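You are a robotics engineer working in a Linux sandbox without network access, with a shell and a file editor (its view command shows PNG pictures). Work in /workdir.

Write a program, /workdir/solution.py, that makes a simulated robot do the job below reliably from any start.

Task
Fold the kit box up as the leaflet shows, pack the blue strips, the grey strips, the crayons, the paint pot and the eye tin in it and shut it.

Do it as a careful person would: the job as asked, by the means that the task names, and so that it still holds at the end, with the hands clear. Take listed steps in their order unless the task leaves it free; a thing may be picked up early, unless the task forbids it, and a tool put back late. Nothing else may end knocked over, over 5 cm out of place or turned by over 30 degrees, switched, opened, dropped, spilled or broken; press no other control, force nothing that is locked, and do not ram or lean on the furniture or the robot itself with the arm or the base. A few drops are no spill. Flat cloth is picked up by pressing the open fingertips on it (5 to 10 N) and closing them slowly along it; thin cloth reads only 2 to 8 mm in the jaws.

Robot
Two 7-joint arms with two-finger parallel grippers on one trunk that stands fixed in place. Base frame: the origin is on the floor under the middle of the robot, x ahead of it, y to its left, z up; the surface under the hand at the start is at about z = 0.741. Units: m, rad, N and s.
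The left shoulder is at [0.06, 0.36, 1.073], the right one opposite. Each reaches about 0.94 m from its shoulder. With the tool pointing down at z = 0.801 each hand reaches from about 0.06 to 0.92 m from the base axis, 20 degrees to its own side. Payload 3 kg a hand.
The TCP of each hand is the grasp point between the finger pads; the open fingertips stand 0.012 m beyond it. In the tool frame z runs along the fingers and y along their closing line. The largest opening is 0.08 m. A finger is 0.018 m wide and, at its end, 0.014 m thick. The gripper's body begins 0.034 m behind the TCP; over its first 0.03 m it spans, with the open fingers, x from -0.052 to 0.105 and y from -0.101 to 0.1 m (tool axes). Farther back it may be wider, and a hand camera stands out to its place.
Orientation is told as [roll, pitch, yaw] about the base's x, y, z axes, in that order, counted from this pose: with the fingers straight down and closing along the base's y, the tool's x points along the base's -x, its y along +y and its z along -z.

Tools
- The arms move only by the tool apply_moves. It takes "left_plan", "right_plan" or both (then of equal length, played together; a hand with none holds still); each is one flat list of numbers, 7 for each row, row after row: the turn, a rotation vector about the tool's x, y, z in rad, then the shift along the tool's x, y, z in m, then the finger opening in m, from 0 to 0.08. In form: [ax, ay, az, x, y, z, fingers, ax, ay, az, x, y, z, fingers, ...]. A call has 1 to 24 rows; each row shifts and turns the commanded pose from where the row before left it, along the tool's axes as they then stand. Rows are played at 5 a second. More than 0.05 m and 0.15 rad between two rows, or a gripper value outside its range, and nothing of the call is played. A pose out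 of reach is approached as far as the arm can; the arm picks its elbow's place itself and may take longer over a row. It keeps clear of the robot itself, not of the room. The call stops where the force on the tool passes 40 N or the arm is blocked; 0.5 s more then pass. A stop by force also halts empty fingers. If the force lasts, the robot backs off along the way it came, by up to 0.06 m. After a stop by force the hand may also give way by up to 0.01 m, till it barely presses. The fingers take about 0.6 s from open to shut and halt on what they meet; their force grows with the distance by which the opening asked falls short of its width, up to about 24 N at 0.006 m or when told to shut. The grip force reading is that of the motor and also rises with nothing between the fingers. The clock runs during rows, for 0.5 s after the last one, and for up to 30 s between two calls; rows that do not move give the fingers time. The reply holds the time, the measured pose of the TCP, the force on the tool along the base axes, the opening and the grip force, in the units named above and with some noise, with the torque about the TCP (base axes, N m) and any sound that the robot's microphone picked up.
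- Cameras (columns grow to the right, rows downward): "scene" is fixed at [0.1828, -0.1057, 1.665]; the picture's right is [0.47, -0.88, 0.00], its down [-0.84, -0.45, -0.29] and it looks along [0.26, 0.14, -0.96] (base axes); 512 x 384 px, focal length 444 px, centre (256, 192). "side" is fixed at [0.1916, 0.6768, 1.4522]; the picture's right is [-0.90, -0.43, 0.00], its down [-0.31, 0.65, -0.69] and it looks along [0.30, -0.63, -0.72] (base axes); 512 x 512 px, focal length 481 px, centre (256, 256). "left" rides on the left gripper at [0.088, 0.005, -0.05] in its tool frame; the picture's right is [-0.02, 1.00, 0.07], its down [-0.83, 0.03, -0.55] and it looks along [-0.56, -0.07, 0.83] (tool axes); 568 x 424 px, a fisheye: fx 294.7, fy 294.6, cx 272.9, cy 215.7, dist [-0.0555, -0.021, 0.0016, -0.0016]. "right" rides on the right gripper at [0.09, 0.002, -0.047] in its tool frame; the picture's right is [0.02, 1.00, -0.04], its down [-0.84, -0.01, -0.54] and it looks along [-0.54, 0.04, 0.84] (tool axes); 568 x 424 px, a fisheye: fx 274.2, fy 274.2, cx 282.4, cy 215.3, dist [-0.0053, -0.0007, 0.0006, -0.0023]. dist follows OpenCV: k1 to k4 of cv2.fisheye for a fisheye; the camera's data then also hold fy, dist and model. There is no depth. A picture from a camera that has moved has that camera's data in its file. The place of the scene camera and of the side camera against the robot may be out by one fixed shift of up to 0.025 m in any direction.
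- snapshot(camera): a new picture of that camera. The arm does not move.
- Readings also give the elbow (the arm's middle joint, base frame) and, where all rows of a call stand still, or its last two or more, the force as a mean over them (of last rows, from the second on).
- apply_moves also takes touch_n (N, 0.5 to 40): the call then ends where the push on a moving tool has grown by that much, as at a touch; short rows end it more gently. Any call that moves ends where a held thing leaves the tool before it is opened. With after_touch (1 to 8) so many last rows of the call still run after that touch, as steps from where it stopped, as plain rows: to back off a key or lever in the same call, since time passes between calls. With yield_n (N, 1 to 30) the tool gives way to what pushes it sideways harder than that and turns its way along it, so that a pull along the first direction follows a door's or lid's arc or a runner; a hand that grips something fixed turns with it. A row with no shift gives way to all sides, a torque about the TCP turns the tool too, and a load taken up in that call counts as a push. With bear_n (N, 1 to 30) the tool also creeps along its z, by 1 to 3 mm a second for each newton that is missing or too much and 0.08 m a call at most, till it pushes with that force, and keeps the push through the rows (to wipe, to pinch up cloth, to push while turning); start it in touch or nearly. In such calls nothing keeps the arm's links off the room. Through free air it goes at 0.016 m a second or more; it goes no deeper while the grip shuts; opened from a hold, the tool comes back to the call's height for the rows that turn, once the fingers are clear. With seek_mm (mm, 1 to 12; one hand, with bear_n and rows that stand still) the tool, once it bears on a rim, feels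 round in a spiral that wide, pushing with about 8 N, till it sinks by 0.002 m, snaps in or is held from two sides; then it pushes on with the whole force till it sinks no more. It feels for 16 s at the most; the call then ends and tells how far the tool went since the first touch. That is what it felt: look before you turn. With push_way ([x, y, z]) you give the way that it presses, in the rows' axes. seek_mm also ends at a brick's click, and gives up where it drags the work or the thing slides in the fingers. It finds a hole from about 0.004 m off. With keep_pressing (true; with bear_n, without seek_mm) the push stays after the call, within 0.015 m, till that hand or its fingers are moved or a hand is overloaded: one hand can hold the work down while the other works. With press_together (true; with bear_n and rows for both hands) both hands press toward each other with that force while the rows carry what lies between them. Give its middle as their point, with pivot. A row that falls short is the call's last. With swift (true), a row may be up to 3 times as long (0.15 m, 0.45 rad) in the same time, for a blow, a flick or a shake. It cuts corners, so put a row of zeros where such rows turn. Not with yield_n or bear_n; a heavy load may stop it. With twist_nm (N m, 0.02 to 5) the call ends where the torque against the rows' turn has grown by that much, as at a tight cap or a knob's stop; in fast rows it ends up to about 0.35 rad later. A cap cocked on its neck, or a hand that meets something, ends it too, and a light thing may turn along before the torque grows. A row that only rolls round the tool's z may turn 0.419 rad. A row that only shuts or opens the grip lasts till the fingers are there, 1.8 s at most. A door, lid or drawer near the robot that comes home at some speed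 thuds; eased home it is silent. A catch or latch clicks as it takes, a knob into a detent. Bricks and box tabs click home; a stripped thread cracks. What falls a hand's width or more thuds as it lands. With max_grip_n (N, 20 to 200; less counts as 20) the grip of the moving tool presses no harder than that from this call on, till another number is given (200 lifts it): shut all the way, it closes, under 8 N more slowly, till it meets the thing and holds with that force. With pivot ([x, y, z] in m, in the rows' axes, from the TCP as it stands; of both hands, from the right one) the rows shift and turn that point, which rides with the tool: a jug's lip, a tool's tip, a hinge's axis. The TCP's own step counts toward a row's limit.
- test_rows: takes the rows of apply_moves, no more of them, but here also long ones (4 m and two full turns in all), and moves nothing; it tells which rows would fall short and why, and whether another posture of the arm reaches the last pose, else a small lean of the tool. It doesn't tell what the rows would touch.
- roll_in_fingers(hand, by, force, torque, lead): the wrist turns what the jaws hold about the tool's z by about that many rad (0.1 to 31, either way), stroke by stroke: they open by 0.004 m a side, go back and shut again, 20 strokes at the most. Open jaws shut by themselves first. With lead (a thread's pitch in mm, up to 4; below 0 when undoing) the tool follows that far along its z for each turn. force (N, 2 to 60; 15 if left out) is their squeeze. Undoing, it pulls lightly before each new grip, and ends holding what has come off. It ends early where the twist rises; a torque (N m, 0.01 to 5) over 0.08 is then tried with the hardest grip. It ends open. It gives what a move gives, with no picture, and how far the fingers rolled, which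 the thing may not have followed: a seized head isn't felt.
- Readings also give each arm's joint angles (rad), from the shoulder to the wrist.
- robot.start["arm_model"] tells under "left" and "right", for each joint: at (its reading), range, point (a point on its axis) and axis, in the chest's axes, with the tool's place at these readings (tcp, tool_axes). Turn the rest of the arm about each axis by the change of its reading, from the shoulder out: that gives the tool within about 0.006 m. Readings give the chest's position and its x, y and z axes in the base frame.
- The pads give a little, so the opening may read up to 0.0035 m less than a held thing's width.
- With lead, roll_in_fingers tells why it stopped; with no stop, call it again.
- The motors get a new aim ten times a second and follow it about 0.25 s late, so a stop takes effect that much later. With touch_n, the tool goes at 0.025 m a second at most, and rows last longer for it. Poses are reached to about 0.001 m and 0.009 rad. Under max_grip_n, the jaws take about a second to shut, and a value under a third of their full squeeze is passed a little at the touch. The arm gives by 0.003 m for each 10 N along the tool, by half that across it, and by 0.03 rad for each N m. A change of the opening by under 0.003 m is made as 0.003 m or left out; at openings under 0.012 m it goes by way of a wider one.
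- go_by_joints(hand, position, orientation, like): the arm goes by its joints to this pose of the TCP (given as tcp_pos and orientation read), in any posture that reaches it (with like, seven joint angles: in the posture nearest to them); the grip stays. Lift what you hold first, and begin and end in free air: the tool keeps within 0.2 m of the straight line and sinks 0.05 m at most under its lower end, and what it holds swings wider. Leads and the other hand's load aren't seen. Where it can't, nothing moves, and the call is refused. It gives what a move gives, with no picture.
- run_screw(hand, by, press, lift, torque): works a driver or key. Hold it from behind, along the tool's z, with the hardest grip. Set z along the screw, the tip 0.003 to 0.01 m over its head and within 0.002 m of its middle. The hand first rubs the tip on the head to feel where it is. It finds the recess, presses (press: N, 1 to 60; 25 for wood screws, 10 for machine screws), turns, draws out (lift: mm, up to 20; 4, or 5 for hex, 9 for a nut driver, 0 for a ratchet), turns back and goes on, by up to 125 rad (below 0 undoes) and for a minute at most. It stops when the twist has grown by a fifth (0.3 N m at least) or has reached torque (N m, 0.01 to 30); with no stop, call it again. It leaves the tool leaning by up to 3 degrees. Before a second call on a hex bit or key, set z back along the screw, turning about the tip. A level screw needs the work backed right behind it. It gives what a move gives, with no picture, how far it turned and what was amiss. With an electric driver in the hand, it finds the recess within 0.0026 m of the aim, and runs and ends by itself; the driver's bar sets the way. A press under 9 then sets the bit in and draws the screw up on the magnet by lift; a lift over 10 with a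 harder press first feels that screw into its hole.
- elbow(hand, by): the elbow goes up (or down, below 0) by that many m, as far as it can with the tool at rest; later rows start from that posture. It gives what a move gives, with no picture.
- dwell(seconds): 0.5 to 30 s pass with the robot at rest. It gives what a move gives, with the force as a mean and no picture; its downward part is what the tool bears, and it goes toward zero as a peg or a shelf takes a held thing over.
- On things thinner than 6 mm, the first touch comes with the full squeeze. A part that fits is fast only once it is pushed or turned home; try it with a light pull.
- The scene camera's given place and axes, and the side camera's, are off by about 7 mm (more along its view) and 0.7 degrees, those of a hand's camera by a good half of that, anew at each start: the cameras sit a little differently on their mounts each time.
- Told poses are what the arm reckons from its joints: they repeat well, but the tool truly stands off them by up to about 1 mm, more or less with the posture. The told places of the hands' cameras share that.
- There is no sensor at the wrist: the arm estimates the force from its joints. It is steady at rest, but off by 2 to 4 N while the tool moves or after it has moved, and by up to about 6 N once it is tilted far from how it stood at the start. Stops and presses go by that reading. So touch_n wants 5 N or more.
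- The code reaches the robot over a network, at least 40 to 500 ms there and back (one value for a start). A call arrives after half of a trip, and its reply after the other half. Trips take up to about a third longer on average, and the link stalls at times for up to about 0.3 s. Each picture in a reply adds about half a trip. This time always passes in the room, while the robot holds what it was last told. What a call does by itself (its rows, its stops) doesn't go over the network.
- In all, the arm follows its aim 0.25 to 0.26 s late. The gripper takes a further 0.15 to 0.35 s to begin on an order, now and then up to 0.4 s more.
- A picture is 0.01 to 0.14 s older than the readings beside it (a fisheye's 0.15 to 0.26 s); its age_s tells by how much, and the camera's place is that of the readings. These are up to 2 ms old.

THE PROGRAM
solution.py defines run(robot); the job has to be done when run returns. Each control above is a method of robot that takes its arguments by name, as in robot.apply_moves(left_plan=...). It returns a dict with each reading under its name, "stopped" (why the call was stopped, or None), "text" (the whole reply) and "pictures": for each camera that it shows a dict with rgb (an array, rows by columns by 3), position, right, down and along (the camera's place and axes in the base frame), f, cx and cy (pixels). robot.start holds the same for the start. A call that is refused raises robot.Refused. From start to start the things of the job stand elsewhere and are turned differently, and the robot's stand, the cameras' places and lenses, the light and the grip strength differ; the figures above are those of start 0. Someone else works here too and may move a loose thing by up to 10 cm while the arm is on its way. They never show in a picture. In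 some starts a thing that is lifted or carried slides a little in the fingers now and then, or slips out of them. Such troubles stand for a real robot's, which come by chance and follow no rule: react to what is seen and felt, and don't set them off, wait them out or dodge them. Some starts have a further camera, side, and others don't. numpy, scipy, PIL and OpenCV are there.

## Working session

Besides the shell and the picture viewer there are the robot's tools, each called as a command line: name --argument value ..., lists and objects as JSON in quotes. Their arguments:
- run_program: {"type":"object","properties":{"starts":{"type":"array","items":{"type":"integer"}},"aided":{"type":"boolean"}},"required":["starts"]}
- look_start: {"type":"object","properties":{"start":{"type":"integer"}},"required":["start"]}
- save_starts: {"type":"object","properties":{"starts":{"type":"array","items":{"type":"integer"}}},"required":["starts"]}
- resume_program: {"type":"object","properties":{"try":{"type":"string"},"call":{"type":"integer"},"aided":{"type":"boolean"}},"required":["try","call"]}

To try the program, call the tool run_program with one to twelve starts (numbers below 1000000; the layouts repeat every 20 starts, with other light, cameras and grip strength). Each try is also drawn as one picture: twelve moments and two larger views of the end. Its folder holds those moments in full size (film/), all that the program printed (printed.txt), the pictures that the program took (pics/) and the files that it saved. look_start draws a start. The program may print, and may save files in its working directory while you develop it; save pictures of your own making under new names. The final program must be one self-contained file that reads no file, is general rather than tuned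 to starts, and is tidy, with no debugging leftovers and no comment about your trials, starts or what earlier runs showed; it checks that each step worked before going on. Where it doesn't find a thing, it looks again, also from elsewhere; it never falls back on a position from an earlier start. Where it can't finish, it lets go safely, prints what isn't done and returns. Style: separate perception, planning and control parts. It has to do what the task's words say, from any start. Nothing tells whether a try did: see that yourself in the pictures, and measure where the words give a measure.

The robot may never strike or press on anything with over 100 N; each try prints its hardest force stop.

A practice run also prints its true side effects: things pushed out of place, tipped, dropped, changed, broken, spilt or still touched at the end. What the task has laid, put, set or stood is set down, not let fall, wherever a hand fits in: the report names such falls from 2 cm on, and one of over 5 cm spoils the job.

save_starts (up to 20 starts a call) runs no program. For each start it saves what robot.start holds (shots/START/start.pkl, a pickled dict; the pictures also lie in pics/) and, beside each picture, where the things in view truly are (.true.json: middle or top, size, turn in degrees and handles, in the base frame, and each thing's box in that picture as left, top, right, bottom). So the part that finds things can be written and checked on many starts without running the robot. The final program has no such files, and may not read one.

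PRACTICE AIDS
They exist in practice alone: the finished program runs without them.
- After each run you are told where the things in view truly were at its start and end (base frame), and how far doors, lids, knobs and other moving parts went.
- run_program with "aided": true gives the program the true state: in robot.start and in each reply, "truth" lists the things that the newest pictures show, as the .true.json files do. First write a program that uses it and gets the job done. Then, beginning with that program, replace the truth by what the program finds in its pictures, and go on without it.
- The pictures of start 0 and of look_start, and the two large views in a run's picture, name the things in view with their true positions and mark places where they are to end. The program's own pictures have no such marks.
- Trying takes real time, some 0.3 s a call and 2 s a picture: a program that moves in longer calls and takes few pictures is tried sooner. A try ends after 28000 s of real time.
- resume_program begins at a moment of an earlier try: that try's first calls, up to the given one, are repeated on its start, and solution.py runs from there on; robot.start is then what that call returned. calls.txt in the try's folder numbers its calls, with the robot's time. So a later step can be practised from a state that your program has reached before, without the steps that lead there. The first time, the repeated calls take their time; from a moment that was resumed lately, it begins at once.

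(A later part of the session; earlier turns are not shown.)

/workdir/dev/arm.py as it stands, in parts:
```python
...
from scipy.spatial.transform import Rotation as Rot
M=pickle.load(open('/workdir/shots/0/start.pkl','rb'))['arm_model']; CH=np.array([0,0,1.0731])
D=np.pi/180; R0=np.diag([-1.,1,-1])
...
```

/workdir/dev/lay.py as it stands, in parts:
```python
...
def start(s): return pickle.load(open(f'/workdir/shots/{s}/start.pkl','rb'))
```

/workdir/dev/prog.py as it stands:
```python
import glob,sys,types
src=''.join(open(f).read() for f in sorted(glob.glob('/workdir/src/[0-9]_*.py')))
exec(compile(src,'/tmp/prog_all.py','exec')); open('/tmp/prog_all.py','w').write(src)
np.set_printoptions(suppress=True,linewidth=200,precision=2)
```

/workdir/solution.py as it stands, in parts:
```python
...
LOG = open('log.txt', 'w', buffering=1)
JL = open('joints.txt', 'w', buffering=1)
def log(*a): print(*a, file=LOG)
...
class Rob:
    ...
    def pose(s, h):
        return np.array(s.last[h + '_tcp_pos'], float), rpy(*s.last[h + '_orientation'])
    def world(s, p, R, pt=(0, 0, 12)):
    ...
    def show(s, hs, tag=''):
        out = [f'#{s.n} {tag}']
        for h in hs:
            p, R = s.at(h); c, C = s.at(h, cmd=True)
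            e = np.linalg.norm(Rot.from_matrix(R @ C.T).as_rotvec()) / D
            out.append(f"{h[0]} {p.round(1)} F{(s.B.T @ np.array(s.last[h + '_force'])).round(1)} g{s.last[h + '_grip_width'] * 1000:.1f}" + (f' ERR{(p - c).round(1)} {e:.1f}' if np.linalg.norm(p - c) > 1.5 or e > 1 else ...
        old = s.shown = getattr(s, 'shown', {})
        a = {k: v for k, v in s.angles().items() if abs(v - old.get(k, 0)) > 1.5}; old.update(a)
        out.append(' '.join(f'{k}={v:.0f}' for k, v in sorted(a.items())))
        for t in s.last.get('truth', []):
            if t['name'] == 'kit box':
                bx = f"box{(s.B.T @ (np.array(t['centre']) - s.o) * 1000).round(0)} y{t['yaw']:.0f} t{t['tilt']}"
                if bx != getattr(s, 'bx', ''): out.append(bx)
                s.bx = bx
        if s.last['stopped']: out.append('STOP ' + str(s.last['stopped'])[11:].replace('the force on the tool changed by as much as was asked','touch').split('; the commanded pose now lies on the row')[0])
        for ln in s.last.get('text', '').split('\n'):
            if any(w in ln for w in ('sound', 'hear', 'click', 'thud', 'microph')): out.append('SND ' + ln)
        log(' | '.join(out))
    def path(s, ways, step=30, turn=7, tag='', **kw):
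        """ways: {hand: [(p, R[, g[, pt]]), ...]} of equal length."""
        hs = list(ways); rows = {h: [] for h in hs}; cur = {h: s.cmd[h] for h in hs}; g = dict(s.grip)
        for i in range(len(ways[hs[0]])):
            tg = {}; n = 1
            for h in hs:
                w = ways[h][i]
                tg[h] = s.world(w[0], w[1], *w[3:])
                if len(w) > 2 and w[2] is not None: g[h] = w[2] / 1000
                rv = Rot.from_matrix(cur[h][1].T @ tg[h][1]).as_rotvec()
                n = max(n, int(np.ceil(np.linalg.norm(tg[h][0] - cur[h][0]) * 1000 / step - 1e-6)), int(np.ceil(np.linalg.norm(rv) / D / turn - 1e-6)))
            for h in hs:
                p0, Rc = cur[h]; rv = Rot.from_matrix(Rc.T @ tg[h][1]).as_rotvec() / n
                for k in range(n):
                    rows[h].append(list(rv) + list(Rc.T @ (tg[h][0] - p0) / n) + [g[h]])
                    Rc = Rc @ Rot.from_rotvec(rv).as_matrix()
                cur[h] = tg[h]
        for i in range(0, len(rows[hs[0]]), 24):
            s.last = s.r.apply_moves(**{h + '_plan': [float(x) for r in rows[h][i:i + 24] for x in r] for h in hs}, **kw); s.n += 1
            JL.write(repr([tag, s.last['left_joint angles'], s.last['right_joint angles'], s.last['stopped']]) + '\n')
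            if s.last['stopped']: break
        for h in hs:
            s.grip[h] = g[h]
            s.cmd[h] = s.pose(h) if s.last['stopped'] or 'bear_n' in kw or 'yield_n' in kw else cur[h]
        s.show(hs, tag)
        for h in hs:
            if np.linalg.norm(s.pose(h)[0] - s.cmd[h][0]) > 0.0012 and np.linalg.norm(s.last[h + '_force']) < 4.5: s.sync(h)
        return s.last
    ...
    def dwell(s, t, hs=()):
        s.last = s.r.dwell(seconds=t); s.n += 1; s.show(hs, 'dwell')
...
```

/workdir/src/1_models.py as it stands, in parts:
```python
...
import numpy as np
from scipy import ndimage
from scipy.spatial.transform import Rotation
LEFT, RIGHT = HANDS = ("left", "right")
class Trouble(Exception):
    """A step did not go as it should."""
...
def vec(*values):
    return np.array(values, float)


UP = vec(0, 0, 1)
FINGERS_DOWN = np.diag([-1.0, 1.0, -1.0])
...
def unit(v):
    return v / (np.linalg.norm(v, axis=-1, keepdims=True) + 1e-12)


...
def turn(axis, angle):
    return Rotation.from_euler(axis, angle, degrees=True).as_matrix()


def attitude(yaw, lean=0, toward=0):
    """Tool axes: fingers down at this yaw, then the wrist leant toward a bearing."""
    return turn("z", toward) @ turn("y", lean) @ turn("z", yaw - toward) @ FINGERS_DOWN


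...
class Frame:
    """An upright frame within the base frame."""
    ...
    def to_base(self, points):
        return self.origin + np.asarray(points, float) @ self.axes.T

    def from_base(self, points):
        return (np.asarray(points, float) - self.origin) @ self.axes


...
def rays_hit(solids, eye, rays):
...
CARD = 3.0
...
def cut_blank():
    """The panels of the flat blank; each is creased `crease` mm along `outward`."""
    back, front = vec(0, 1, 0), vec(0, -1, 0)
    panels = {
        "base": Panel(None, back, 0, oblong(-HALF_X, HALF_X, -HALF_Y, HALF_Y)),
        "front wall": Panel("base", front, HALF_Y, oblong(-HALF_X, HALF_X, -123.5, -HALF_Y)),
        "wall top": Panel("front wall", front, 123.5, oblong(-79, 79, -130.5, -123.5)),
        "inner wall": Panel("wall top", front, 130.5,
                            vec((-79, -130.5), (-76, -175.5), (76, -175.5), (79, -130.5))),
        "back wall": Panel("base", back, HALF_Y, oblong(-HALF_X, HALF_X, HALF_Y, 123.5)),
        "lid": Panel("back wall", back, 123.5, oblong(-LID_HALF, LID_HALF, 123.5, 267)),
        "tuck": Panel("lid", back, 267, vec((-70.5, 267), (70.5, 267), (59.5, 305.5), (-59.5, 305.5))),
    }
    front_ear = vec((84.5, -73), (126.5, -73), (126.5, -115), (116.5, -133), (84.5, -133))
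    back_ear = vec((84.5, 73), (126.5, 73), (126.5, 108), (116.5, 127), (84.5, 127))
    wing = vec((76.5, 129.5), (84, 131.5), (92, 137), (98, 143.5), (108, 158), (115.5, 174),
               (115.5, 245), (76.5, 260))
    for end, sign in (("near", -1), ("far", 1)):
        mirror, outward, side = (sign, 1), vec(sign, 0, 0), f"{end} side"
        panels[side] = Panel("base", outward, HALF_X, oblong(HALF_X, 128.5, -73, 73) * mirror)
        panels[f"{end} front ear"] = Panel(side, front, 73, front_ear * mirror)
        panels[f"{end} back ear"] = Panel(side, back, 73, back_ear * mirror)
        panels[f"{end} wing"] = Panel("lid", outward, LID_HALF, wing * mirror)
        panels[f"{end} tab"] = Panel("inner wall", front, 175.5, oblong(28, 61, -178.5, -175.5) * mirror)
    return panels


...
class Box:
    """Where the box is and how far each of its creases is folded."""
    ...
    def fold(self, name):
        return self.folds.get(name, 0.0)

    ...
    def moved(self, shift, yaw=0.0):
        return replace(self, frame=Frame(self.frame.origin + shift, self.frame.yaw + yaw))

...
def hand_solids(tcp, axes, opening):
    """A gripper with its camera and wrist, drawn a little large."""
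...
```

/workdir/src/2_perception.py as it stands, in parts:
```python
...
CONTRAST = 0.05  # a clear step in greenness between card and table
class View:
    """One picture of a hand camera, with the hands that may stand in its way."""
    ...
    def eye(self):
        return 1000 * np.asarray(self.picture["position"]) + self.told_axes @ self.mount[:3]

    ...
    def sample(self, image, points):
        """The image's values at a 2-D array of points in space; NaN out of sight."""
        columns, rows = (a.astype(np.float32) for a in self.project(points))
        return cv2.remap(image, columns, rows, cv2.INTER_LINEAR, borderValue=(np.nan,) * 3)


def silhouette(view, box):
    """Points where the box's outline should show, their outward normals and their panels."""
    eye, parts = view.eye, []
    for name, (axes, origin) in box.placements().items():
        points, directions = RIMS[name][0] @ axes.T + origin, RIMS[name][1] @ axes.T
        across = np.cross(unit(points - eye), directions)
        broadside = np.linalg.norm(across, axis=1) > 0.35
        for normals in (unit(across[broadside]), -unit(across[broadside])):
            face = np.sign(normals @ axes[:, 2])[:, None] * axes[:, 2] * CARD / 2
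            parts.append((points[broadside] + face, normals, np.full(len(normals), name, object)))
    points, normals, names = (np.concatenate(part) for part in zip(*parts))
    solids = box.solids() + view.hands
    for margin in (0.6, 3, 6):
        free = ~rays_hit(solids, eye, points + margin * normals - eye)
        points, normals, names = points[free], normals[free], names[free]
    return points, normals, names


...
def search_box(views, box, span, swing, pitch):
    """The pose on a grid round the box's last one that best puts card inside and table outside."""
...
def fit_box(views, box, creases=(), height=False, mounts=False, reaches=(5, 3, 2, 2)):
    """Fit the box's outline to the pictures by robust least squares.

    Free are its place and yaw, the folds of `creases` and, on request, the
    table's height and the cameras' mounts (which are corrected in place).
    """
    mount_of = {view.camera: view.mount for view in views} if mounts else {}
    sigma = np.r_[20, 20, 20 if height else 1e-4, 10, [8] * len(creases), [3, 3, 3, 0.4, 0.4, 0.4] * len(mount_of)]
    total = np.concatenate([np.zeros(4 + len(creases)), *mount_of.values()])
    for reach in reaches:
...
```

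```bash
cd /workdir/src && cat >> 2_perception.py <<'E'
def table_level(view, box):
    """The greenness of the table in this picture, taken round the box."""
    points, normals, _ = silhouette(view, box)
    outside, inside = view.sample(view.greenness, np.stack([points + 5 * normals, points - 5 * normals]))
    seen = outside - inside > CONTRAST
    if seen.sum() < 10:
        raise Trouble("the table does not show round the box")
    return np.median(outside[seen])


def level_grid(x0, x1, y0, y1, z, pitch):
    x, y = np.meshgrid(np.arange(x0, x1, pitch), np.arange(y0, y1, pitch), indexing="ij")
    return np.stack([x, y, np.full(x.shape, z)], -1).astype(float)


class Table:
    """The table's near edge, and the outlines of what stands on it besides the box."""

    def __init__(self, views, box):
        grid = level_grid(200, 800, -400, 640, box.frame.origin[2], 4)
        bare = np.zeros(grid.shape[:2], bool)
        seen = np.zeros_like(bare)
        for view in views:
            rays = (grid - view.eye).reshape(-1, 3)
            green = view.sample(cv2.blur(view.greenness, (3, 3)), grid) - table_level(view, box)
            visible = np.isfinite(green) & ~rays_hit(view.hands, view.eye, rays).reshape(bare.shape)
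            behind_box = rays_hit(box.solids(), view.eye, rays).reshape(bare.shape)
            bare |= visible & (np.abs(green) < 1.2 * CONTRAST) | behind_box
            seen |= visible
        other = ndimage.binary_opening(seen & ~bare, np.ones((7, 7)))
        bare = ndimage.binary_opening(seen & ~other, np.ones((3, 3)))
        rows = bare.any(0) & (grid[0, :, 1] > 0)
        x, y = grid[bare.argmax(0), 0, 0][rows], grid[0, rows, 1]
        half = len(x) // 2
        self.slope = np.median((x[-half:] - x[:half]) / (y[-half:] - y[:half]))
        self.edge = np.median(x - self.slope * y)
        self.obstacles = grid[other & ~ndimage.binary_erosion(other) & (self.overhang(grid) < -25)]

    def overhang(self, points):
        return self.edge + self.slope * points[..., 1] - points[..., 0]


E
cat > 4_planning.py <<'E'
# ------------------------------------------------------------------ planning

TIP = vec(0, 0, 12)  # between the fingertips, in the tool's axes
NOSE = vec(-9, 0, 12)  # the fingertips' edge that faces away from the camera
FINGER = 14.0  # a fingertip's thickness
HOVER = 80.0  # fingertips at this height pass over the box's walls


@dataclass(frozen=True)
class Aim:
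    """A hand's pose: the tool's `point` is at `place`. No `opening` leaves the jaws as they are."""
    place: np.ndarray
    axes: np.ndarray
    opening: float = None
    point: np.ndarray = field(default_factory=TIP.copy)

    def shifted(self, shift):
        return replace(self, place=np.add(self.place, shift))

    def at_height(self, z):
        return replace(self, place=vec(*self.place[:2], z))

    def opened(self, opening):
        return replace(self, opening=opening)


Room = namedtuple("Room", "clear carried left_near right_far")

TRAY_ROOM = Room(clear=[(-165, 165, -150, 310), (-90, 90, -208, 0), (0, 226, 25, 100)],
                 carried=[(-142, -62, 0), (-100, 130, 0), (-60, 267, 0)],
                 left_near=[(-8, 110, 0), (0, 205, 0)], right_far=[(125, -125, 0), (70, -40, 0)])
LID_ROOM = Room(clear=[(-90, 90, -120, 345), (0, 214, 195, 270)],
                carried=[(-130, 186, 0), (-90, -76, 0)],
                left_near=[], right_far=[(-140, 186, 0)])
PACK_ROOM = Room(clear=[(-110, 130, -212, 0), (-110, 165, -130, 400)],
                 carried=[(-125, -76, 0), (-125, 76, 0)],
                 left_near=[(-20, 50, 0)], right_far=[(45, 30, 0)])


def best_frame(table, room, shoulders, now):
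    """A place for the box that gives both hands the room and the reach which a stage needs."""
    best = np.inf, now
    for yaw in range(-14, 15, 2):
        axes = turn("z", yaw)
        origins = level_grid(380, 560, 60, 330, now.origin[2], 5).reshape(-1, 1, 3)
        cost = 0.3 * yaw ** 2 + 0.002 * ((origins[:, 0] - now.origin) ** 2).sum(1)
        x, y, _ = np.moveaxis((table.obstacles - origins) @ axes, 2, 0)
        for x0, x1, y0, y1 in room.clear:
            depth = np.minimum.reduce([x - x0, x1 - x, y - y0, y1 - y]).max(1, initial=-99)
            cost += 10 * np.maximum(depth, 0) ** 2 + 0.2 * np.maximum(depth + 15, 0) ** 2
        carried, left, right = (origins + np.reshape(points, (-1, 3)) @ axes.T for points in room[1:])
        cost += 0.5 * (np.maximum(table.overhang(carried), 0) ** 2).sum(1)
        cost += 0.2 * (np.maximum(390 - np.linalg.norm((left - shoulders[LEFT])[..., :2], axis=2), 0) ** 2).sum(1)
        cost += 0.2 * (np.maximum(np.linalg.norm((right - shoulders[RIGHT])[..., :2], axis=2) - 740, 0) ** 2).sum(1)
        if cost.min() < best[0]:
            best = cost.min(), Frame(origins[cost.argmin(), 0], yaw)
    return best[1]


ELBOW_OUT = {LEFT: 42, RIGHT: -30}


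def elbow_out_posture(model, hand, tcp, axes):
    """Joint angles for a pose in the chest's axes, with the elbow swung away from the other arm."""
    points, spins = 1000 * np.array(model["point"]), unit(np.array(model["axis"]))

    def misses(joints):
        bent, origin, places = np.eye(3), np.zeros(3), []
        for point, bend in zip(points, Rotation.from_rotvec(spins * (joints - model["at"])[:, None]).as_matrix()):
            places.append(bent @ point + origin)
            bent, origin = bent @ bend, origin + bent @ (point - bend @ point)
        elbow, reach = places[3] - places[0], unit(places[4] - places[0])
        aside = unit(np.cross(UP, reach))
        swivel = np.degrees(np.arctan2(elbow @ aside, elbow @ np.cross(reach, aside)))
        twist = Rotation.from_matrix(bent @ np.transpose(model["tool_axes"]) @ axes.T).as_rotvec()
        return np.r_[bent @ model["tcp"] * 1000 + origin - tcp, 300 * twist, 0.1 * (swivel - ELBOW_OUT[hand])]

    low, high = np.transpose(model["range"])
    tries = [optimize.least_squares(misses, [0, 0.7, 0.9, 2.1, -0.7, 0.9, wrist], bounds=(low + 0.1, high - 0.1),
                                    max_nfev=60) for wrist in (-2.5, 0.8)]
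    return min(tries, key=lambda result: result.cost).x


E
sed -i 's/^from scipy import ndimage/from scipy import ndimage, optimize/' 1_models.py
cat > 6_control.py <<'E'
# ------------------------------------------------------------------- control

class Arms:
    """Moves the hands along aims that are given in `frame`, and takes their pictures."""

    def __init__(self, robot):
        self.robot, self.reply = robot, robot.start
        self.model = robot.start["arm_model"]
        self.chest = 1000 * np.array(robot.start["chest position"])
        self.shoulders = {hand: self.chest + 1000 * np.array(self.model[hand]["point"][0]) for hand in HANDS}
        self.frame = Frame(vec(0, 0, 0))
        self.sent = {hand: self.measured(hand) for hand in HANDS}
        self.opening = {hand: min(self.width(hand), 80) for hand in HANDS}
        self.mounts = {hand: np.zeros(6) for hand in HANDS}

    def measured(self, hand):
        axes = Rotation.from_euler("xyz", self.reply[f"{hand}_orientation"]).as_matrix() @ FINGERS_DOWN
        return 1000 * np.array(self.reply[f"{hand}_tcp_pos"]), axes

    def at(self, hand, point=TIP):
        """Where the hand is."""
        tcp, axes = self.measured(hand)
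        return Aim(self.frame.from_base(tcp + axes @ point), self.frame.axes.T @ axes, None, point)

    def aim(self, hand, point=TIP):
        """Where the hand has been told to be."""
        tcp, axes = self.sent[hand]
        return Aim(self.frame.from_base(tcp + axes @ point), self.frame.axes.T @ axes, None, point)

    def force(self, hand):
        return self.reply[f"{hand}_force"] @ self.frame.axes

    def width(self, hand):
        return 1000 * self.reply[f"{hand}_grip_width"]

    def in_base(self, aim):
        axes = self.frame.axes @ aim.axes
        return self.frame.to_base(aim.place) - axes @ aim.point, axes

    def play(self, ways, step=30.0, **options):
        """Play equally long lists of aims, one for each hand; return why that stopped early, if it did."""
        rows = {hand: [] for hand in ways}
        for aims in zip(*ways.values()):
            legs = {}
            for hand, aim in zip(ways, aims):
                (tcp, axes), goal = self.sent[hand], self.in_base(aim)
                legs[hand] = axes, Rotation.from_matrix(axes.T @ goal[1]).as_rotvec(), goal[0] - tcp
                self.sent[hand] = goal
                if aim.opening is not None:
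                    self.opening[hand] = np.clip(aim.opening, 0, 80)
            count = 1 + int(max(max(np.linalg.norm(twist) / 0.123, np.linalg.norm(shift) / (step + 1e-3))
                                for _, twist, shift in legs.values()))
            for hand, (axes, twist, shift) in legs.items():
                for k in range(count):
                    stride = shift / count @ axes @ Rotation.from_rotvec(twist * k / count).as_matrix()
                    rows[hand].append([*twist / count, *stride / 1000, self.opening[hand] / 1000])
        for first in range(0, len(rows[hand]), 24):
            plans = {f"{hand}_plan": np.ravel(rows[hand][first:first + 24]).tolist() for hand in ways}
            self.reply = self.robot.apply_moves(**plans, **options)
            if self.reply["stopped"]:
                break
        if self.reply["stopped"] or "bear_n" in options:
            self.sent.update({hand: self.measured(hand) for hand in ways})
        return self.reply["stopped"]

    def miss(self, hand):
        return np.linalg.norm(self.at(hand).place - self.aim(hand).place)

    def move_both(self, ways, step=30.0, slack=4.0):
        """Follow the aims against little resistance, and make sure of arriving."""
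        for _ in range(3):
            stopped = self.play(ways, step)
            if stopped and "left the tool" not in stopped:
                raise Trouble(stopped)
            misses = {hand: self.miss(hand) for hand in ways}
            for hand in ways:
                if np.linalg.norm(self.force(hand)) < 9:
                    self.sent[hand] = blend(self.sent[hand], self.measured(hand), 1 if misses[hand] > 1.5 else 0.4)
            if max(misses.values()) < slack and not stopped:
                return
            ways = {hand: aims[-1:] for hand, aims in ways.items()}
        raise Trouble("a hand did not get to where it was sent")

    def move(self, hand, *aims, **options):
        self.move_both({hand: aims}, **options)

    def shift(self, hand, shift, **options):
        self.move(hand, self.aim(hand).shifted(shift), **options)

    def swing(self, hand, aim):
        """Go through free air by the joints, ending with the elbow out."""
        tcp, axes = self.in_base(aim)
        like = elbow_out_posture(self.model[hand], hand, tcp - self.chest, axes)
        try:
            self.reply = self.robot.go_by_joints(
                hand=hand, position=(tcp / 1000).tolist(), like=like.tolist(),
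                orientation=Rotation.from_matrix(axes @ FINGERS_DOWN).as_euler("xyz").tolist())
            self.sent[hand] = self.measured(hand)
        except self.robot.Refused:
            self.move(hand, aim)

    def touch(self, hand, shift, step=1.0, force=5):
        """Feel the way along `shift`; tell whether the hand met something."""
        return bool(self.play({hand: [self.aim(hand).shifted(shift)]}, step, touch_n=force))

    def press(self, hand, aims, way, force, **options):
        """Follow the aims while pushing along `way` with that force."""
        return self.play({hand: aims}, bear_n=force, push_way=(way @ aims[0].axes).tolist(), **options)

    def wait(self, seconds):
        self.reply = self.robot.dwell(seconds=seconds)

    def views(self, *cameras):
        self.wait(0.5)
        solids = {hand: hand_solids(*self.measured(hand), self.width(hand)) for hand in HANDS}
        return [View(camera, self.robot.snapshot(camera=camera)["pictures"][camera],
                     solids[camera][:-2] + solids[other_hand(camera)], self.mounts[camera]) for camera in cameras]


def other_hand(hand):
    return LEFT if hand == RIGHT else RIGHT


def blend(pose, other, share):
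    twist = Rotation.from_matrix(pose[1].T @ other[1]).as_rotvec()
    return pose[0] + share * (other[0] - pose[0]), pose[1] @ Rotation.from_rotvec(share * twist).as_matrix()


E
cat > 7_job.py <<'E'
class Job:
    def __init__(self, robot):
        self.arms = Arms(robot)
        self.box = self.table = None

    def adopt(self, box):
        self.box, self.arms.frame = box, box.frame

    def survey(self):
        """Find the blank and the free part of the table from high above."""
        arms = self.arms
        arms.frame = Frame(vec(0, 0, 741))
        arms.move_both({LEFT: [Aim((440, 230, 300), attitude(0, 18), 80)],
                        RIGHT: [Aim((440, -130, 300), attitude(0, 18), 80)]})
        views = arms.views(*HANDS)
        box = search_box(views, Box(Frame(vec(510, 190, 741), 0)), 200, 60, 10)
        fit = fit_box(views, box, height=True, mounts=True, reaches=(12, 8, 5, 3, 2))
        self.adopt(fit.box)
        self.table = Table(views, self.box)

    def drag(self, goal):
        arms, now = self.arms, self.box.frame
        axes = {LEFT: attitude(-now.yaw), RIGHT: attitude(-now.yaw)}
        aims = {LEFT: Aim((np.clip(1.5 * now.yaw, 0, 50), 205, 0), axes[LEFT], 30), RIGHT: Aim((0, -85, 0), axes[RIGHT], 30)}
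        arms.move_both({hand: [aim.at_height(HOVER), aim.at_height(9)] for hand, aim in aims.items()})
        for hand in HANDS:
            if not arms.touch(hand, -14 * UP, 0.8, 6):
                raise Trouble("no card under the hand")
        shift, yaw = now.from_base(goal.origin) / 0.82, (goal.yaw - now.yaw) / 0.82
        ramp = np.cumsum(np.minimum(np.arange(1, 25), 8))
        starts = {hand: arms.at(hand) for hand in HANDS}
        arms.play({hand: [Aim(shift * k + turn("z", yaw * k) @ start.place, turn("z", yaw * k) @ start.axes)
                          for k in ramp / ramp[-1]] for hand, start in starts.items()}, bear_n=8)
        arms.move_both({hand: [arms.aim(hand).shifted(30 * UP), arms.aim(hand).shifted((-30, 0, 150)).opened(80)] for hand in HANDS})

    def look(self, span=60):
        views = self.arms.views(*HANDS)
        fit = fit_box(views, search_box(views, self.box, span, span / 4, 6), reaches=(8, 5, 3, 2))
        self.adopt(fit.box)
        return views

    def feel_table(self):
        arms = self.arms
        aims = {LEFT: Aim((40, 205, 0), attitude(-self.box.frame.yaw), 30), RIGHT: Aim((0, -85, 0), attitude(-self.box.frame.yaw), 30)}
        arms.move_both({hand: [aim.at_height(HOVER), aim.at_height(25)] for hand, aim in aims.items()})
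        heights = []
        for hand in HANDS:
            arms.touch(hand, -45 * UP, 0.9, 6)
            arms.shift(hand, 2 * UP)
            if not arms.touch(hand, -6 * UP, 0.3, 5):
                raise Trouble("no card under the hand")
            heights.append(arms.at(hand).place[2] - CARD)
        self.adopt(self.box.moved(np.mean(heights) * UP))
        arms.move_both({hand: [arms.aim(hand).shifted(30 * UP), arms.aim(hand).shifted((-30, 0, 150)).opened(80)] for hand in HANDS})

    def calibrate(self):
        arms, views = self.arms, []
        for left, right in (((-20, 190, 130, 0), (-30, -130, 150, 0)), ((0, 230, 120, -90), (0, -110, 120, 90)), ((20, 160, 170, 90), (30, -150, 110, 180))):
            for hand, (x, y, z, yaw) in zip(HANDS, (left, right)):
                arms.swing(hand, Aim((x, y, z), attitude(yaw)))
            views += arms.views(*HANDS)
        fit = fit_box(views, self.box, mounts=True, reaches=(12, 8, 5, 3, 2, 2))
        self.adopt(fit.box)

    def place_blank(self):
        self.feel_table()
        self.look()
        goal = best_frame(self.table, TRAY_ROOM, self.arms.shoulders, self.box.frame)
        for _ in range(4):
            if np.linalg.norm(goal.origin - self.box.frame.origin) < 7 and abs(goal.yaw - self.box.frame.yaw) < 2.5:
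                break
            self.drag(goal)
            self.adopt(replace(self.box, frame=goal))
            self.look()

    def steps(self):
        return [self.survey, self.place_blank, self.calibrate]


def run(robot):
    job = Job(robot)
    for step in job.steps():
        step()
E
cat > ../dev/hooks.py <<'E'


# ================= DEV HOOKS =================
import pickle, base64, zlib, sys, traceback, time
np.set_printoptions(suppress=True, linewidth=200, precision=1)
LOG = open('log.txt', 'w', buffering=1); JL = open('joints.txt', 'w', buffering=1)
def log(*a): print(*a, file=LOG)
TN = {'left side': 'near side', 'right side': 'far side', 'left front ear': 'near front ear', 'right front ear': 'far front ear', 'left back ear': 'near back ear',
      'right back ear': 'far back ear', 'left lid wing': 'near wing', 'right lid wing': 'far wing', 'lid flap': 'tuck'}
def short(n): return {'front wall': 'FW', 'back wall': 'BW', 'inner wall': 'IW', 'wall top': 'WT'}.get(n) or ''.join(w[0] for w in n.split())
class Dev: n = 0; job = None; true = {}; shown = {}; things = {}; seen = {}; nview = 0; bx = None
def true_frame():
    t = Dev.things.get('kit box')
    if t: return Frame(np.array(t['centre']) * 1000 - (0, 0, 1.5), t['yaw'])
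def callers():
    f = sys._getframe(2); out = []
    while f and f.f_code.co_name != 'run':
        if f.f_code.co_name not in ('play', 'move_both', 'move', 'call', 'wrapped', '<listcomp>', '<lambda>', 'attempt'): out.append(f.f_code.co_name)
        f = f.f_back
    return '<'.join(out[:2])
class Proxy:
    def __init__(s, r): s.r = r; s.start = r.start; s.Refused = r.Refused; s.note(r.start)
    def note(s, rep):
        for t in rep.get('truth') or []:
            Dev.things[t['name']] = t; Dev.seen[t['name']] = Dev.n
            if 'now' in t: Dev.true[TN.get(t['name'][8:], t['name'][8:])] = t['now']
    def __getattr__(s, name):
        def call(**kw):
            try: rep = getattr(s.r, name)(**kw)
            except s.Refused as e: log('REFUSED', name, callers(), str(e)[:200]); raise
            Dev.n += 1; s.note(rep); F = Dev.job.arms.frame
            out = [f'#{Dev.n} {callers()}']
            hs = [h for h in HANDS if h + '_plan' in kw or kw.get('hand') == h]
            for h in hs:
                R = Rotation.from_euler('xyz', rep[h + '_orientation']).as_matrix() @ FINGERS_DOWN
                out.append(f"{h[0]}{F.from_base(np.array(rep[h + '_tcp_pos']) * 1000 + R @ TIP).round(1).tolist()} F{(rep[h + '_force'] @ F.axes).round().astype(int).tolist()} g{rep[h + '_grip_width'] * 1000:.1f}".replace(', ', ','))
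            a = {k: v for k, v in Dev.true.items() if abs(v - Dev.shown.get(k, 0)) > 1.5}; Dev.shown.update(a)
            if a: out.append(' '.join(f'{short(k)}={v:.0f}' for k, v in sorted(a.items())))
            T = true_frame()
            if T and (Dev.bx is None or np.linalg.norm(T.origin - Dev.bx.origin) > 1.6 or abs(T.yaw - Dev.bx.yaw) > 1.5):
                Dev.bx = T; out.append(f'box{F.from_base(T.origin).round().astype(int).tolist()} y{T.yaw - F.yaw:.0f}')
            if rep.get('stopped'): out.append(('STOP ' + str(rep['stopped']).split('; the commanded')[0].split(' (the readings')[0].split(': ', 1)[-1]).replace('STOP the force on the tool changed by as much as was asked', 'touch'))
            for ln in rep.get('text', '').split('\n'):
                if 'heard' in ln: out.append('SND ' + ln)
            if len(out) > 1: log(' | '.join(out))
            if 'left_joint angles' in rep: JL.write(repr([str(Dev.n), rep['left_joint angles'], rep['right_joint angles'], rep.get('stopped')]) + '\n')
            return rep
        return call
def plain(b): return (b.frame.origin, b.frame.yaw, dict(b.folds)) if b else None
_views = Arms.views
def views(s, *c):
    vs = _views(s, *c); T = true_frame()
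    pickle.dump(dict(n=Dev.n, who=callers(), views=[(v.camera, dict(v.picture, rgb=cv2.imencode('.png', np.asarray(v.picture['rgb'], np.uint8))[1]), v.hands, v.mount.copy()) for v in vs],
                     box=plain(Dev.job.box), true=T and (T.origin, T.yaw, dict(Dev.true)), things=dict(Dev.things)), open(f'look{Dev.n:03d}.pkl', 'wb'))
    return vs
Arms.views = views
_fit = fit_box
def fit_box(views, box, creases=(), **kw):
    f = _fit(views, box, creases, **kw); T = true_frame(); F = f.box.frame
    log(f'  FIT#{Dev.n} {F.origin} y{F.yaw:.1f} n{f.agreeing} {f.share:.2f}', f'err{F.from_base(T.origin)} {T.yaw - F.yaw:.1f}' if T else '',
        ' '.join(f'{short(k)}={f.box.fold(k):.0f}~{f.doubt[k]:.1f}' + (f'({Dev.true[k]:.0f})' if k in Dev.true else '') for k in creases),
        *([v.mount for v in views[:2]] if kw.get('mounts') else []))
    return f
_best = best_frame
def best_frame(table, *a):
    f = _best(table, *a); log('  GOAL', f.origin, f.yaw, 'edge', round(table.edge), round(table.slope, 2)); return f
_print = print
def print(*a, **k):
    if 'file' in k: _print(*a, **k)
    else: _print('  SAY', *a, file=LOG)
def freeze(o):
    if isinstance(o, (Frame, Box, Table)) or type(o).__name__ in ('Thing', 'Board'): return ('@', type(o).__name__, freeze(vars(o)))
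    if isinstance(o, dict): return {k: freeze(v) for k, v in o.items()}
    return o
def thaw(o):
    if isinstance(o, tuple) and len(o) == 3 and isinstance(o[0], str) and o[0] == '@':
        x = object.__new__(globals()[o[1]]); x.__dict__.update(thaw(o[2])); return x
    if isinstance(o, dict): return {k: thaw(v) for k, v in o.items()}
    return o
def run(robot):
    first = 0
    if STATE:
        st = pickle.loads(zlib.decompress(base64.b64decode(STATE))); Dev.n = st['n']
        robot.start.setdefault('arm_model', st['arms']['model']); robot.start.setdefault('chest position', st['arms']['chest'] / 1000)
        for k, v in st['arms']['reply'].items(): robot.start.setdefault(k, v)
    job = Dev.job = Job(Proxy(robot))
    steps = job.steps(); names = [getattr(s, '__name__', None) or s[0] for s in steps]
    if STATE:
        vars(job).update(thaw(st['job'])); vars(job.arms).update(thaw(st['arms'])); first = names.index(st['name'])
    for i, step in list(enumerate(steps))[first:]:
        if names[i] == UNTIL: break
        a = {k: v for k, v in vars(job.arms).items() if k != 'robot'}; a['reply'] = {k: v for k, v in a['reply'].items() if k not in ('pictures', 'truth')}
        pickle.dump(dict(n=Dev.n, name=names[i], job=freeze({k: v for k, v in vars(job).items() if k != 'arms'}), arms=freeze(a)), open(f'state{i:02d}.pkl', 'wb'))
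        log(f'== {i} {names[i]} call {Dev.n} t={job.arms.reply.get("t")}')
        try: (step if callable(step) else lambda: job.attempt(*step))()
        except Trouble as e: log('FAILED', e); _print('FAILED', names[i], e); break
        except Exception: log(traceback.format_exc()); _print('CRASH', names[i]); break
    log('== end', Dev.n, job.arms.reply.get('t'), {short(k): round(v) for k, v in Dev.true.items() if abs(v) > 2})
E
cat > ../mk <<'E'
#!/usr/bin/env python3
"""mk [until=NAME] [RUN STEP] | mk final"""
import sys,glob,base64,zlib,pickle
a=sys.argv[1:]; src=''.join(open(f).read() for f in sorted(glob.glob('/workdir/src/[0-9]_*.py')))
if a!=['final']:
    until=[x[6:] for x in a if x.startswith('until=')]; a=[x for x in a if '=' not in x]; state=None
    if a:
        d=sorted(glob.glob('/workdir/runs/'+a[0]+'*'))[-1]; b=open(f'{d}/state{int(a[1]):02d}.pkl','rb').read()
        st=pickle.loads(b); state=base64.b64encode(zlib.compress(b)).decode(); print('resume',d.split('/')[-1],'call',st['n'],st['name'])
    src+=open('/workdir/dev/hooks.py').read()+f'STATE = {state!r}\nUNTIL = {(until or [None])[0]!r}\n'
    for x in sys.argv[1:]:
        if x.startswith('with='): src+=open('/workdir/dev/'+x[5:]+'.py').read()
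compile(src,'s','exec'); open('/workdir/solution.py','w').write(src)
E
cat > ../lg <<'E'
#!/bin/bash
# lg RUNGLOB|-N [grep pattern]
if [[ $1 == -* ]]; then ds=$(ls -d /workdir/runs/* | sort | tail $1); else ds=$(ls -d /workdir/runs/$1*); fi
for d in $ds; do basename $d; grep -E "${2:-.}" $d/log.txt; done
E
cd ..; chmod +x mk lg; ./mk
```

```text
(no output)
```

run_program --starts '[3]' --aided true

```text
start 3: the program ran to its end; ended at 96 s after 47 calls; force stops 1, the hardest at 40 N; side effects: none; picture: runs/045_start3/film.png
truly, at the start (base frame, m): kit box middle [0.448, 0.242, 0.751], turned 37.0 degrees; blue strips middle [0.544, -0.056, 0.766], turned 117.0 degrees; kit box inside top [0.447, 0.243, 0.752], turned 37.0 degrees; grey strips middle [0.585, -0.016, 0.766], turned 112.0 degrees; crayons middle [0.421, -0.088, 0.766], turned 119.0 degrees; paint pot middle [0.469, -0.025, 0.774], turned 151.0 degrees; eye tin middle [0.508, -0.127, 0.769], turned 130.0 degrees; packing board middle [0.514, -0.073, 0.753], turned -69.0 degrees; kit box right side middle [0.533, 0.304, 0.751], turned to -0.0 degrees (shut 90.0, open 0.0); kit box right front ear middle [0.593, 0.222, 0.751], turned to -0.0 degrees (shut 90.0, open 0.0); kit box front wall middle [0.508, 0.161, 0.751], turned to -0.0 degrees (shut 90.0, open 0.0); kit box right back ear middle [0.473, 0.384, 0.751], turned to 0.0 degrees (shut 90.0, open 0.0); kit box back wall middle [0.388, 0.322, 0.751], turned to -0.0 degrees (shut 90.0, open 0.0); kit box wall top middle [0.524, 0.139, 0.751], turned to -0.0 degrees (shut 90.0, open 0.0); box leaflet middle [0.765, 0.255, 0.882], turned -92.0 degrees; kit box inner wall middle [0.54, 0.118, 0.751], turned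 to 0.0 degrees (shut 90.0, open 0.0)
truly, at the end (base frame, m): kit box middle [0.417, 0.264, 0.751], turned 30.0 degrees; blue strips middle [0.544, -0.056, 0.766], turned 117.0 degrees; kit box inside top [0.416, 0.265, 0.752], turned 30.0 degrees; grey strips middle [0.585, -0.016, 0.766], turned 112.0 degrees; crayons middle [0.421, -0.088, 0.766], turned 119.0 degrees; paint pot middle [0.469, -0.025, 0.774], turned 151.0 degrees; eye tin middle [0.508, -0.127, 0.769], turned 130.0 degrees; kit box inner wall middle [0.494, 0.131, 0.751], turned to 0.0 degrees (shut 90.0, open 0.0); kit box wall top middle [0.48, 0.154, 0.751], turned to 0.0 degrees (shut 90.0, open 0.0); kit box front wall middle [0.467, 0.177, 0.751], turned to 0.0 degrees (shut 90.0, open 0.0); kit box left front ear middle [0.377, 0.122, 0.751], turned to 0.0 degrees (shut 90.0, open 0.0); kit box right back ear middle [0.457, 0.402, 0.751], turned to 0.0 degrees (shut 90.0, open 0.0); kit box right front ear middle [0.559, 0.228, 0.751], turned to 0.0 degrees (shut 90.0, open 0.0); kit box left side middle [0.326, 0.211, 0.751], turned to 0.0 degrees (shut 90.0, open 0.0); kit box right lid wing middle [0.399, 0.483, 0.751], turned to 0.0 degrees (shut 90.0, open 0.0); kit box right side middle [0.507, 0.316, 0.751], turned to 0.0 degrees (shut 90.0, open 0.0)
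truly, parts that move: kit box right side turns from 90 (shut) to 0 (open) degrees: -0 at the start, -0 to -0 on the way, 0 at the end; kit box right front ear turns from 90 (shut) to 0 (open) degrees: -0 at the start, -0 to -0 on the way, 0 at the end; kit box front wall turns from 90 (shut) to 0 (open) degrees: -0 at the start, -0 to -0 on the way, 0 at the end; kit box right back ear turns from 90 (shut) to 0 (open) degrees: 0 at the start, 0 to 0 on the way, 0 at the end; kit box back wall turns from 90 (shut) to 0 (open) degrees: -0 at the start, -0 to -0 on the way, -0 at the end; kit box wall top turns from 90 (shut) to 0 (open) degrees: -0 at the start, -0 to -0 on the way, 0 at the end; kit box inner wall turns from 90 (shut) to 0 (open) degrees: 0 at the start, 0 to 0 on the way, 0 at the end; kit box left side turns from 90 (shut) to 0 (open) degrees: 0 at the start, 0 to 0 on the way, 0 at the end
```

```bash
cd /workdir; ./lg -1; ls runs/045*
```

```text
045_start3
== 0 survey call 0 t=0.0
#1 survey | l[440.1,229.7,300.8] F[2,1,0] g80.1 | r[439.6,-129.5,300.3] F[-2,1,0] g80.1 | box[448, 242, 8] y37
  FIT#4 [449.8 242.2 746.1] y36.3 n577 0.79 err[-1.6  0.9  3.4] 0.7  [-1.2 -0.5  0.8 -0.1 -0.2 -0.3] [ 1.4  0.1 -0.7  0.2 -0.1  0.2]
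== 1 place_blank call 4 t=2.6
#5 feel_table<place_blank | l[39.8,204.7,25.4] F[0,0,1] g30.4 | r[-1.2,-84.5,24.6] F[0,2,2] g29.9
#6 touch<feel_table | l[39.2,205.3,6.9] F[1,-1,1] g30.4 | touch
#7 shift<feel_table | l[39.2,205.4,8.8] F[1,0,0] g30.4
#8 touch<feel_table | l[40.1,205.0,6.9] F[0,0,1] g30.4 | touch
#9 touch<feel_table | r[-0.7,-85.3,7.3] F[-2,-1,0] g29.9 | touch
#10 shift<feel_table | r[-0.3,-85.1,9.5] F[-2,0,0] g29.9
#11 touch<feel_table | r[-0.9,-85.4,7.3] F[-1,0,1] g29.9 | touch
#12 feel_table<place_blank | l[10.0,205.0,151.9] F[1,-1,0] g80.1 | r[-30.7,-85.9,152.7] F[-1,1,0] g80.1
  FIT#15 [445.9 243.7 750.2] y36.2 n236 0.34 err[ 0.7 -2.6 -0.7] 0.8 
  GOAL [440.  275.  750.2] -4 edge 286 -0.11
#16 drag<place_blank | l[50.0,205.3,8.1] F[1,0,0] g29.6 | r[0.1,-84.4,8.6] F[-1,0,1] g29.9
#17 touch<drag | l[50.3,204.6,2.8] F[0,0,2] g29.6 | touch
#18 touch<drag | r[-0.0,-84.5,3.4] F[-3,-3,1] g29.9 | touch
#19 drag<place_blank | l[66.8,204.4,2.6] F[-1,-1,-1] g29.6 | r[-2.5,-82.6,3.6] F[0,-1,1] g29.9 | box[1, 0, -1] y-2 | STOP the force on the tool passed its limit at 40 N
#20 drag<place_blank | l[36.8,205.4,152.9] F[0,-1,-1] g80.1 | r[-33.0,-82.7,153.0] F[1,0,1] g80.1
  FIT#23 [468.5 257.7 750.2] y-1.3 n28 0.04 err[-21.2 -14.2  -0.7] 35.3 
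#24 drag<place_blank | l[0.1,204.6,8.8] F[1,1,0] g29.9 | r[-0.3,-85.2,7.7] F[-1,0,0] g29.9
#25 touch<drag | l[-0.3,204.7,-0.2] F[1,-1,2] g29.9 | touch
#26 touch<drag | r[-0.4,-85.3,3.4] F[-1,0,1] g29.9 | touch
#27 drag<place_blank | l[-21.5,224.4,-0.2] F[7,-1,7] g29.9 | r[-38.6,-64.7,3.3] F[1,-2,6] g29.9 | box[-52, 5, -1] y31
#28 drag<place_blank | l[-53.5,224.7,146.6] F[1,0,0] g80.1 | r[-69.3,-65.3,147.7] F[0,-1,1] g80.1
#29 drag<place_blank | l[-51.2,224.4,150.0] F[0,0,-2] g80.1 | r[-69.7,-64.2,154.0] F[-1,0,0] g80.1
  FIT#32 [445.9 273.1 750.2] y-5.4 n26 0.04 err[-27.9 -11.8  -0.7] 35.4 
== 2 calibrate call 32 t=67.3
#33 swing<calibrate | l[-20.0,189.8,130.6] F[-1,0,1] g80.1
#34 swing<calibrate | r[-30.4,-130.5,150.0] F[0,1,0] g80.1
#38 swing<calibrate | l[0.2,230.5,120.5] F[2,-1,-1] g80.1
#39 swing<calibrate | r[-0.2,-110.0,120.1] F[0,0,1] g80.1
#43 swing<calibrate | l[20.1,159.9,170.2] F[0,1,0] g80.1
#44 swing<calibrate | r[30.1,-150.0,109.4] F[-1,0,1] g80.1
  FIT#47 [445.9 269.8 750.2] y-6.7 n112 0.06 err[-28.1  -9.1  -0.7] 36.7  [-2.2  0.3 -2.  -0.1 -0.4 -0.2] [-2.  -0.5 -1.6 -0.2 -0.   0.1]
== end 47 95.5 {}
calls.txt
film
film.png
joints.txt
log.txt
look004.pkl
look015.pkl
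look023.pkl
look032.pkl
look037.pkl
look042.pkl
look047.pkl
pics
printed.txt
solution.py
state00.pkl
state01.pkl
state02.pkl
```

```bash
cd /workdir/src && python3 - <<'E'
s=open('2_perception.py').read()
s=s.replace("""    points, normals, names = (np.concatenate(part) for part in zip(*parts))
    solids = box.solids() + view.hands
    for margin in (0.6, 3, 6):
        free = ~rays_hit(solids, eye, points + margin * normals - eye)
        points, normals, names = points[free], normals[free], names[free]
    return points, normals, names
""","""    points, normals, names = (np.concatenate(part) for part in zip(*parts))
    solids = box.solids() + view.hands
    free = np.isfinite(view.sample(view.greenness, np.stack([points - 4 * normals, points + 4 * normals]))).all(0)
    for margin in (0.6, 3, 6):
        free[free] = ~rays_hit(solids, eye, points[free] + margin * normals[free] - eye)
    return points[free], normals[free], names[free]
""")
open('2_perception.py','w').write(s)
E
cat > 7_job.py <<'E'
class Job:
    def __init__(self, robot):
        self.arms = Arms(robot)
        self.box = self.table = None

    def adopt(self, box):
        self.box, self.arms.frame = box, box.frame

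    def survey(self):
        """Find the blank and the free part of the table, and correct the cameras' mounts on the blank."""
        arms = self.arms
        arms.frame = Frame(vec(0, 0, 741))
        for hand, y in zip(HANDS, (230, -130)):
            arms.swing(hand, Aim((440, y, 300), attitude(0, 18)))
        overview = arms.views(*HANDS)
        box = search_box(overview, Box(Frame(vec(510, 190, 741), 0)), 200, 60, 10)
        self.adopt(fit_box(overview, box, height=True, mounts=True, reaches=(12, 8, 5, 3, 2)).box)
        self.feel_table()
        views = []
        arms.frame = Frame(self.box.frame.origin)
        for poses in (((-20, 190, 130, 0), (-30, -130, 150, 0)), ((0, 170, 170, 90), (10, -150, 110, 180)), ((0, 230, 120, -90), (0, -110, 120, 90))):
            for hand, (x, y, z, yaw) in zip(HANDS, poses):
                arms.swing(hand, Aim((x, y, z), attitude(yaw)))
            views += arms.views(*HANDS)
        fit = fit_box(overview + views, self.box, mounts=True, reaches=(12, 8, 5, 3, 2, 2))
        for view in overview + views: fit_box([view], fit.box)
        self.adopt(fit.box)
        self.table = Table(overview, self.box)

    def on_blank(self):
        yaw = self.box.frame.yaw
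        return {LEFT: Aim((np.clip(1.5 * yaw, 0, 50), 205, 0), attitude(-yaw), 30),
                RIGHT: Aim((0, -85, 0), attitude(-yaw), 30)}

    def rise(self):
        arms = self.arms
        arms.move_both({hand: [arms.aim(hand).shifted(30 * UP), arms.aim(hand).shifted((-40, 0, 150)).opened(80)] for hand in HANDS})

    def drag(self, goal):
        arms, now = self.arms, self.box.frame
        arms.move_both({hand: [aim.at_height(HOVER), aim.at_height(7)] for hand, aim in self.on_blank().items()})
        for hand in HANDS:
            if not arms.touch(hand, -12 * UP, 0.8, 6):
                raise Trouble("no card under the hand")
        shift, yaw = now.from_base(goal.origin) / 0.82, (goal.yaw - now.yaw) / 0.82
        starts = {hand: arms.at(hand) for hand in HANDS}
        length = max(np.linalg.norm(shift + turn("z", yaw) @ start.place - start.place) for start in starts.values())
        ramp = np.cumsum(np.minimum(np.arange(1, 25), 6))
        arms.play({hand: [Aim(shift * k + turn("z", yaw * k) @ start.place, turn("z", yaw * k) @ start.axes)
                          for k in ramp / ramp[-1] * min(1, 80 / length)] for hand, start in starts.items()}, bear_n=7)
        left, right = (arms.at(hand).place for hand in HANDS)
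        before, after = starts[LEFT].place - starts[RIGHT].place, left - right
        yaw = np.degrees(np.arctan2(np.cross(before, after)[2], before @ after))
        shift = (right - turn("z", yaw) @ starts[RIGHT].place) * (1, 1, 0)
        self.adopt(self.box.moved(0.82 * now.axes @ shift, 0.82 * yaw))
        self.rise()

    def look(self, span=40):
        views = self.arms.views(*HANDS)
        fit = fit_box(views, search_box(views, self.box, span, span / 4, 5), reaches=(8, 5, 3, 2))
        self.adopt(fit.box)
        return views

    def feel_table(self):
        arms = self.arms
        arms.move_both({hand: [aim.at_height(HOVER), aim.at_height(22)] for hand, aim in self.on_blank().items()})
        for hand in HANDS:
            if not arms.touch(hand, -40 * UP, 0.85, 6):
                raise Trouble("no card under the hand")
        self.adopt(self.box.moved((np.mean([arms.at(hand).place[2] for hand in HANDS]) - CARD) * UP))
        self.rise()

    def place_blank(self):
        goal = best_frame(self.table, TRAY_ROOM, self.arms.shoulders, self.box.frame)
        for _ in range(8):
            if np.linalg.norm(goal.origin - self.box.frame.origin) < 6 and abs(goal.yaw - self.box.frame.yaw) < 2:
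                break
            self.drag(goal)
            self.look()

    def done(self):
        pass

    def steps(self):
        return [self.survey, self.place_blank, self.done]


def run(robot):
    job = Job(robot)
    for step in job.steps():
        step()
E
cd ..; ./mk
```

```text
(no output)
```

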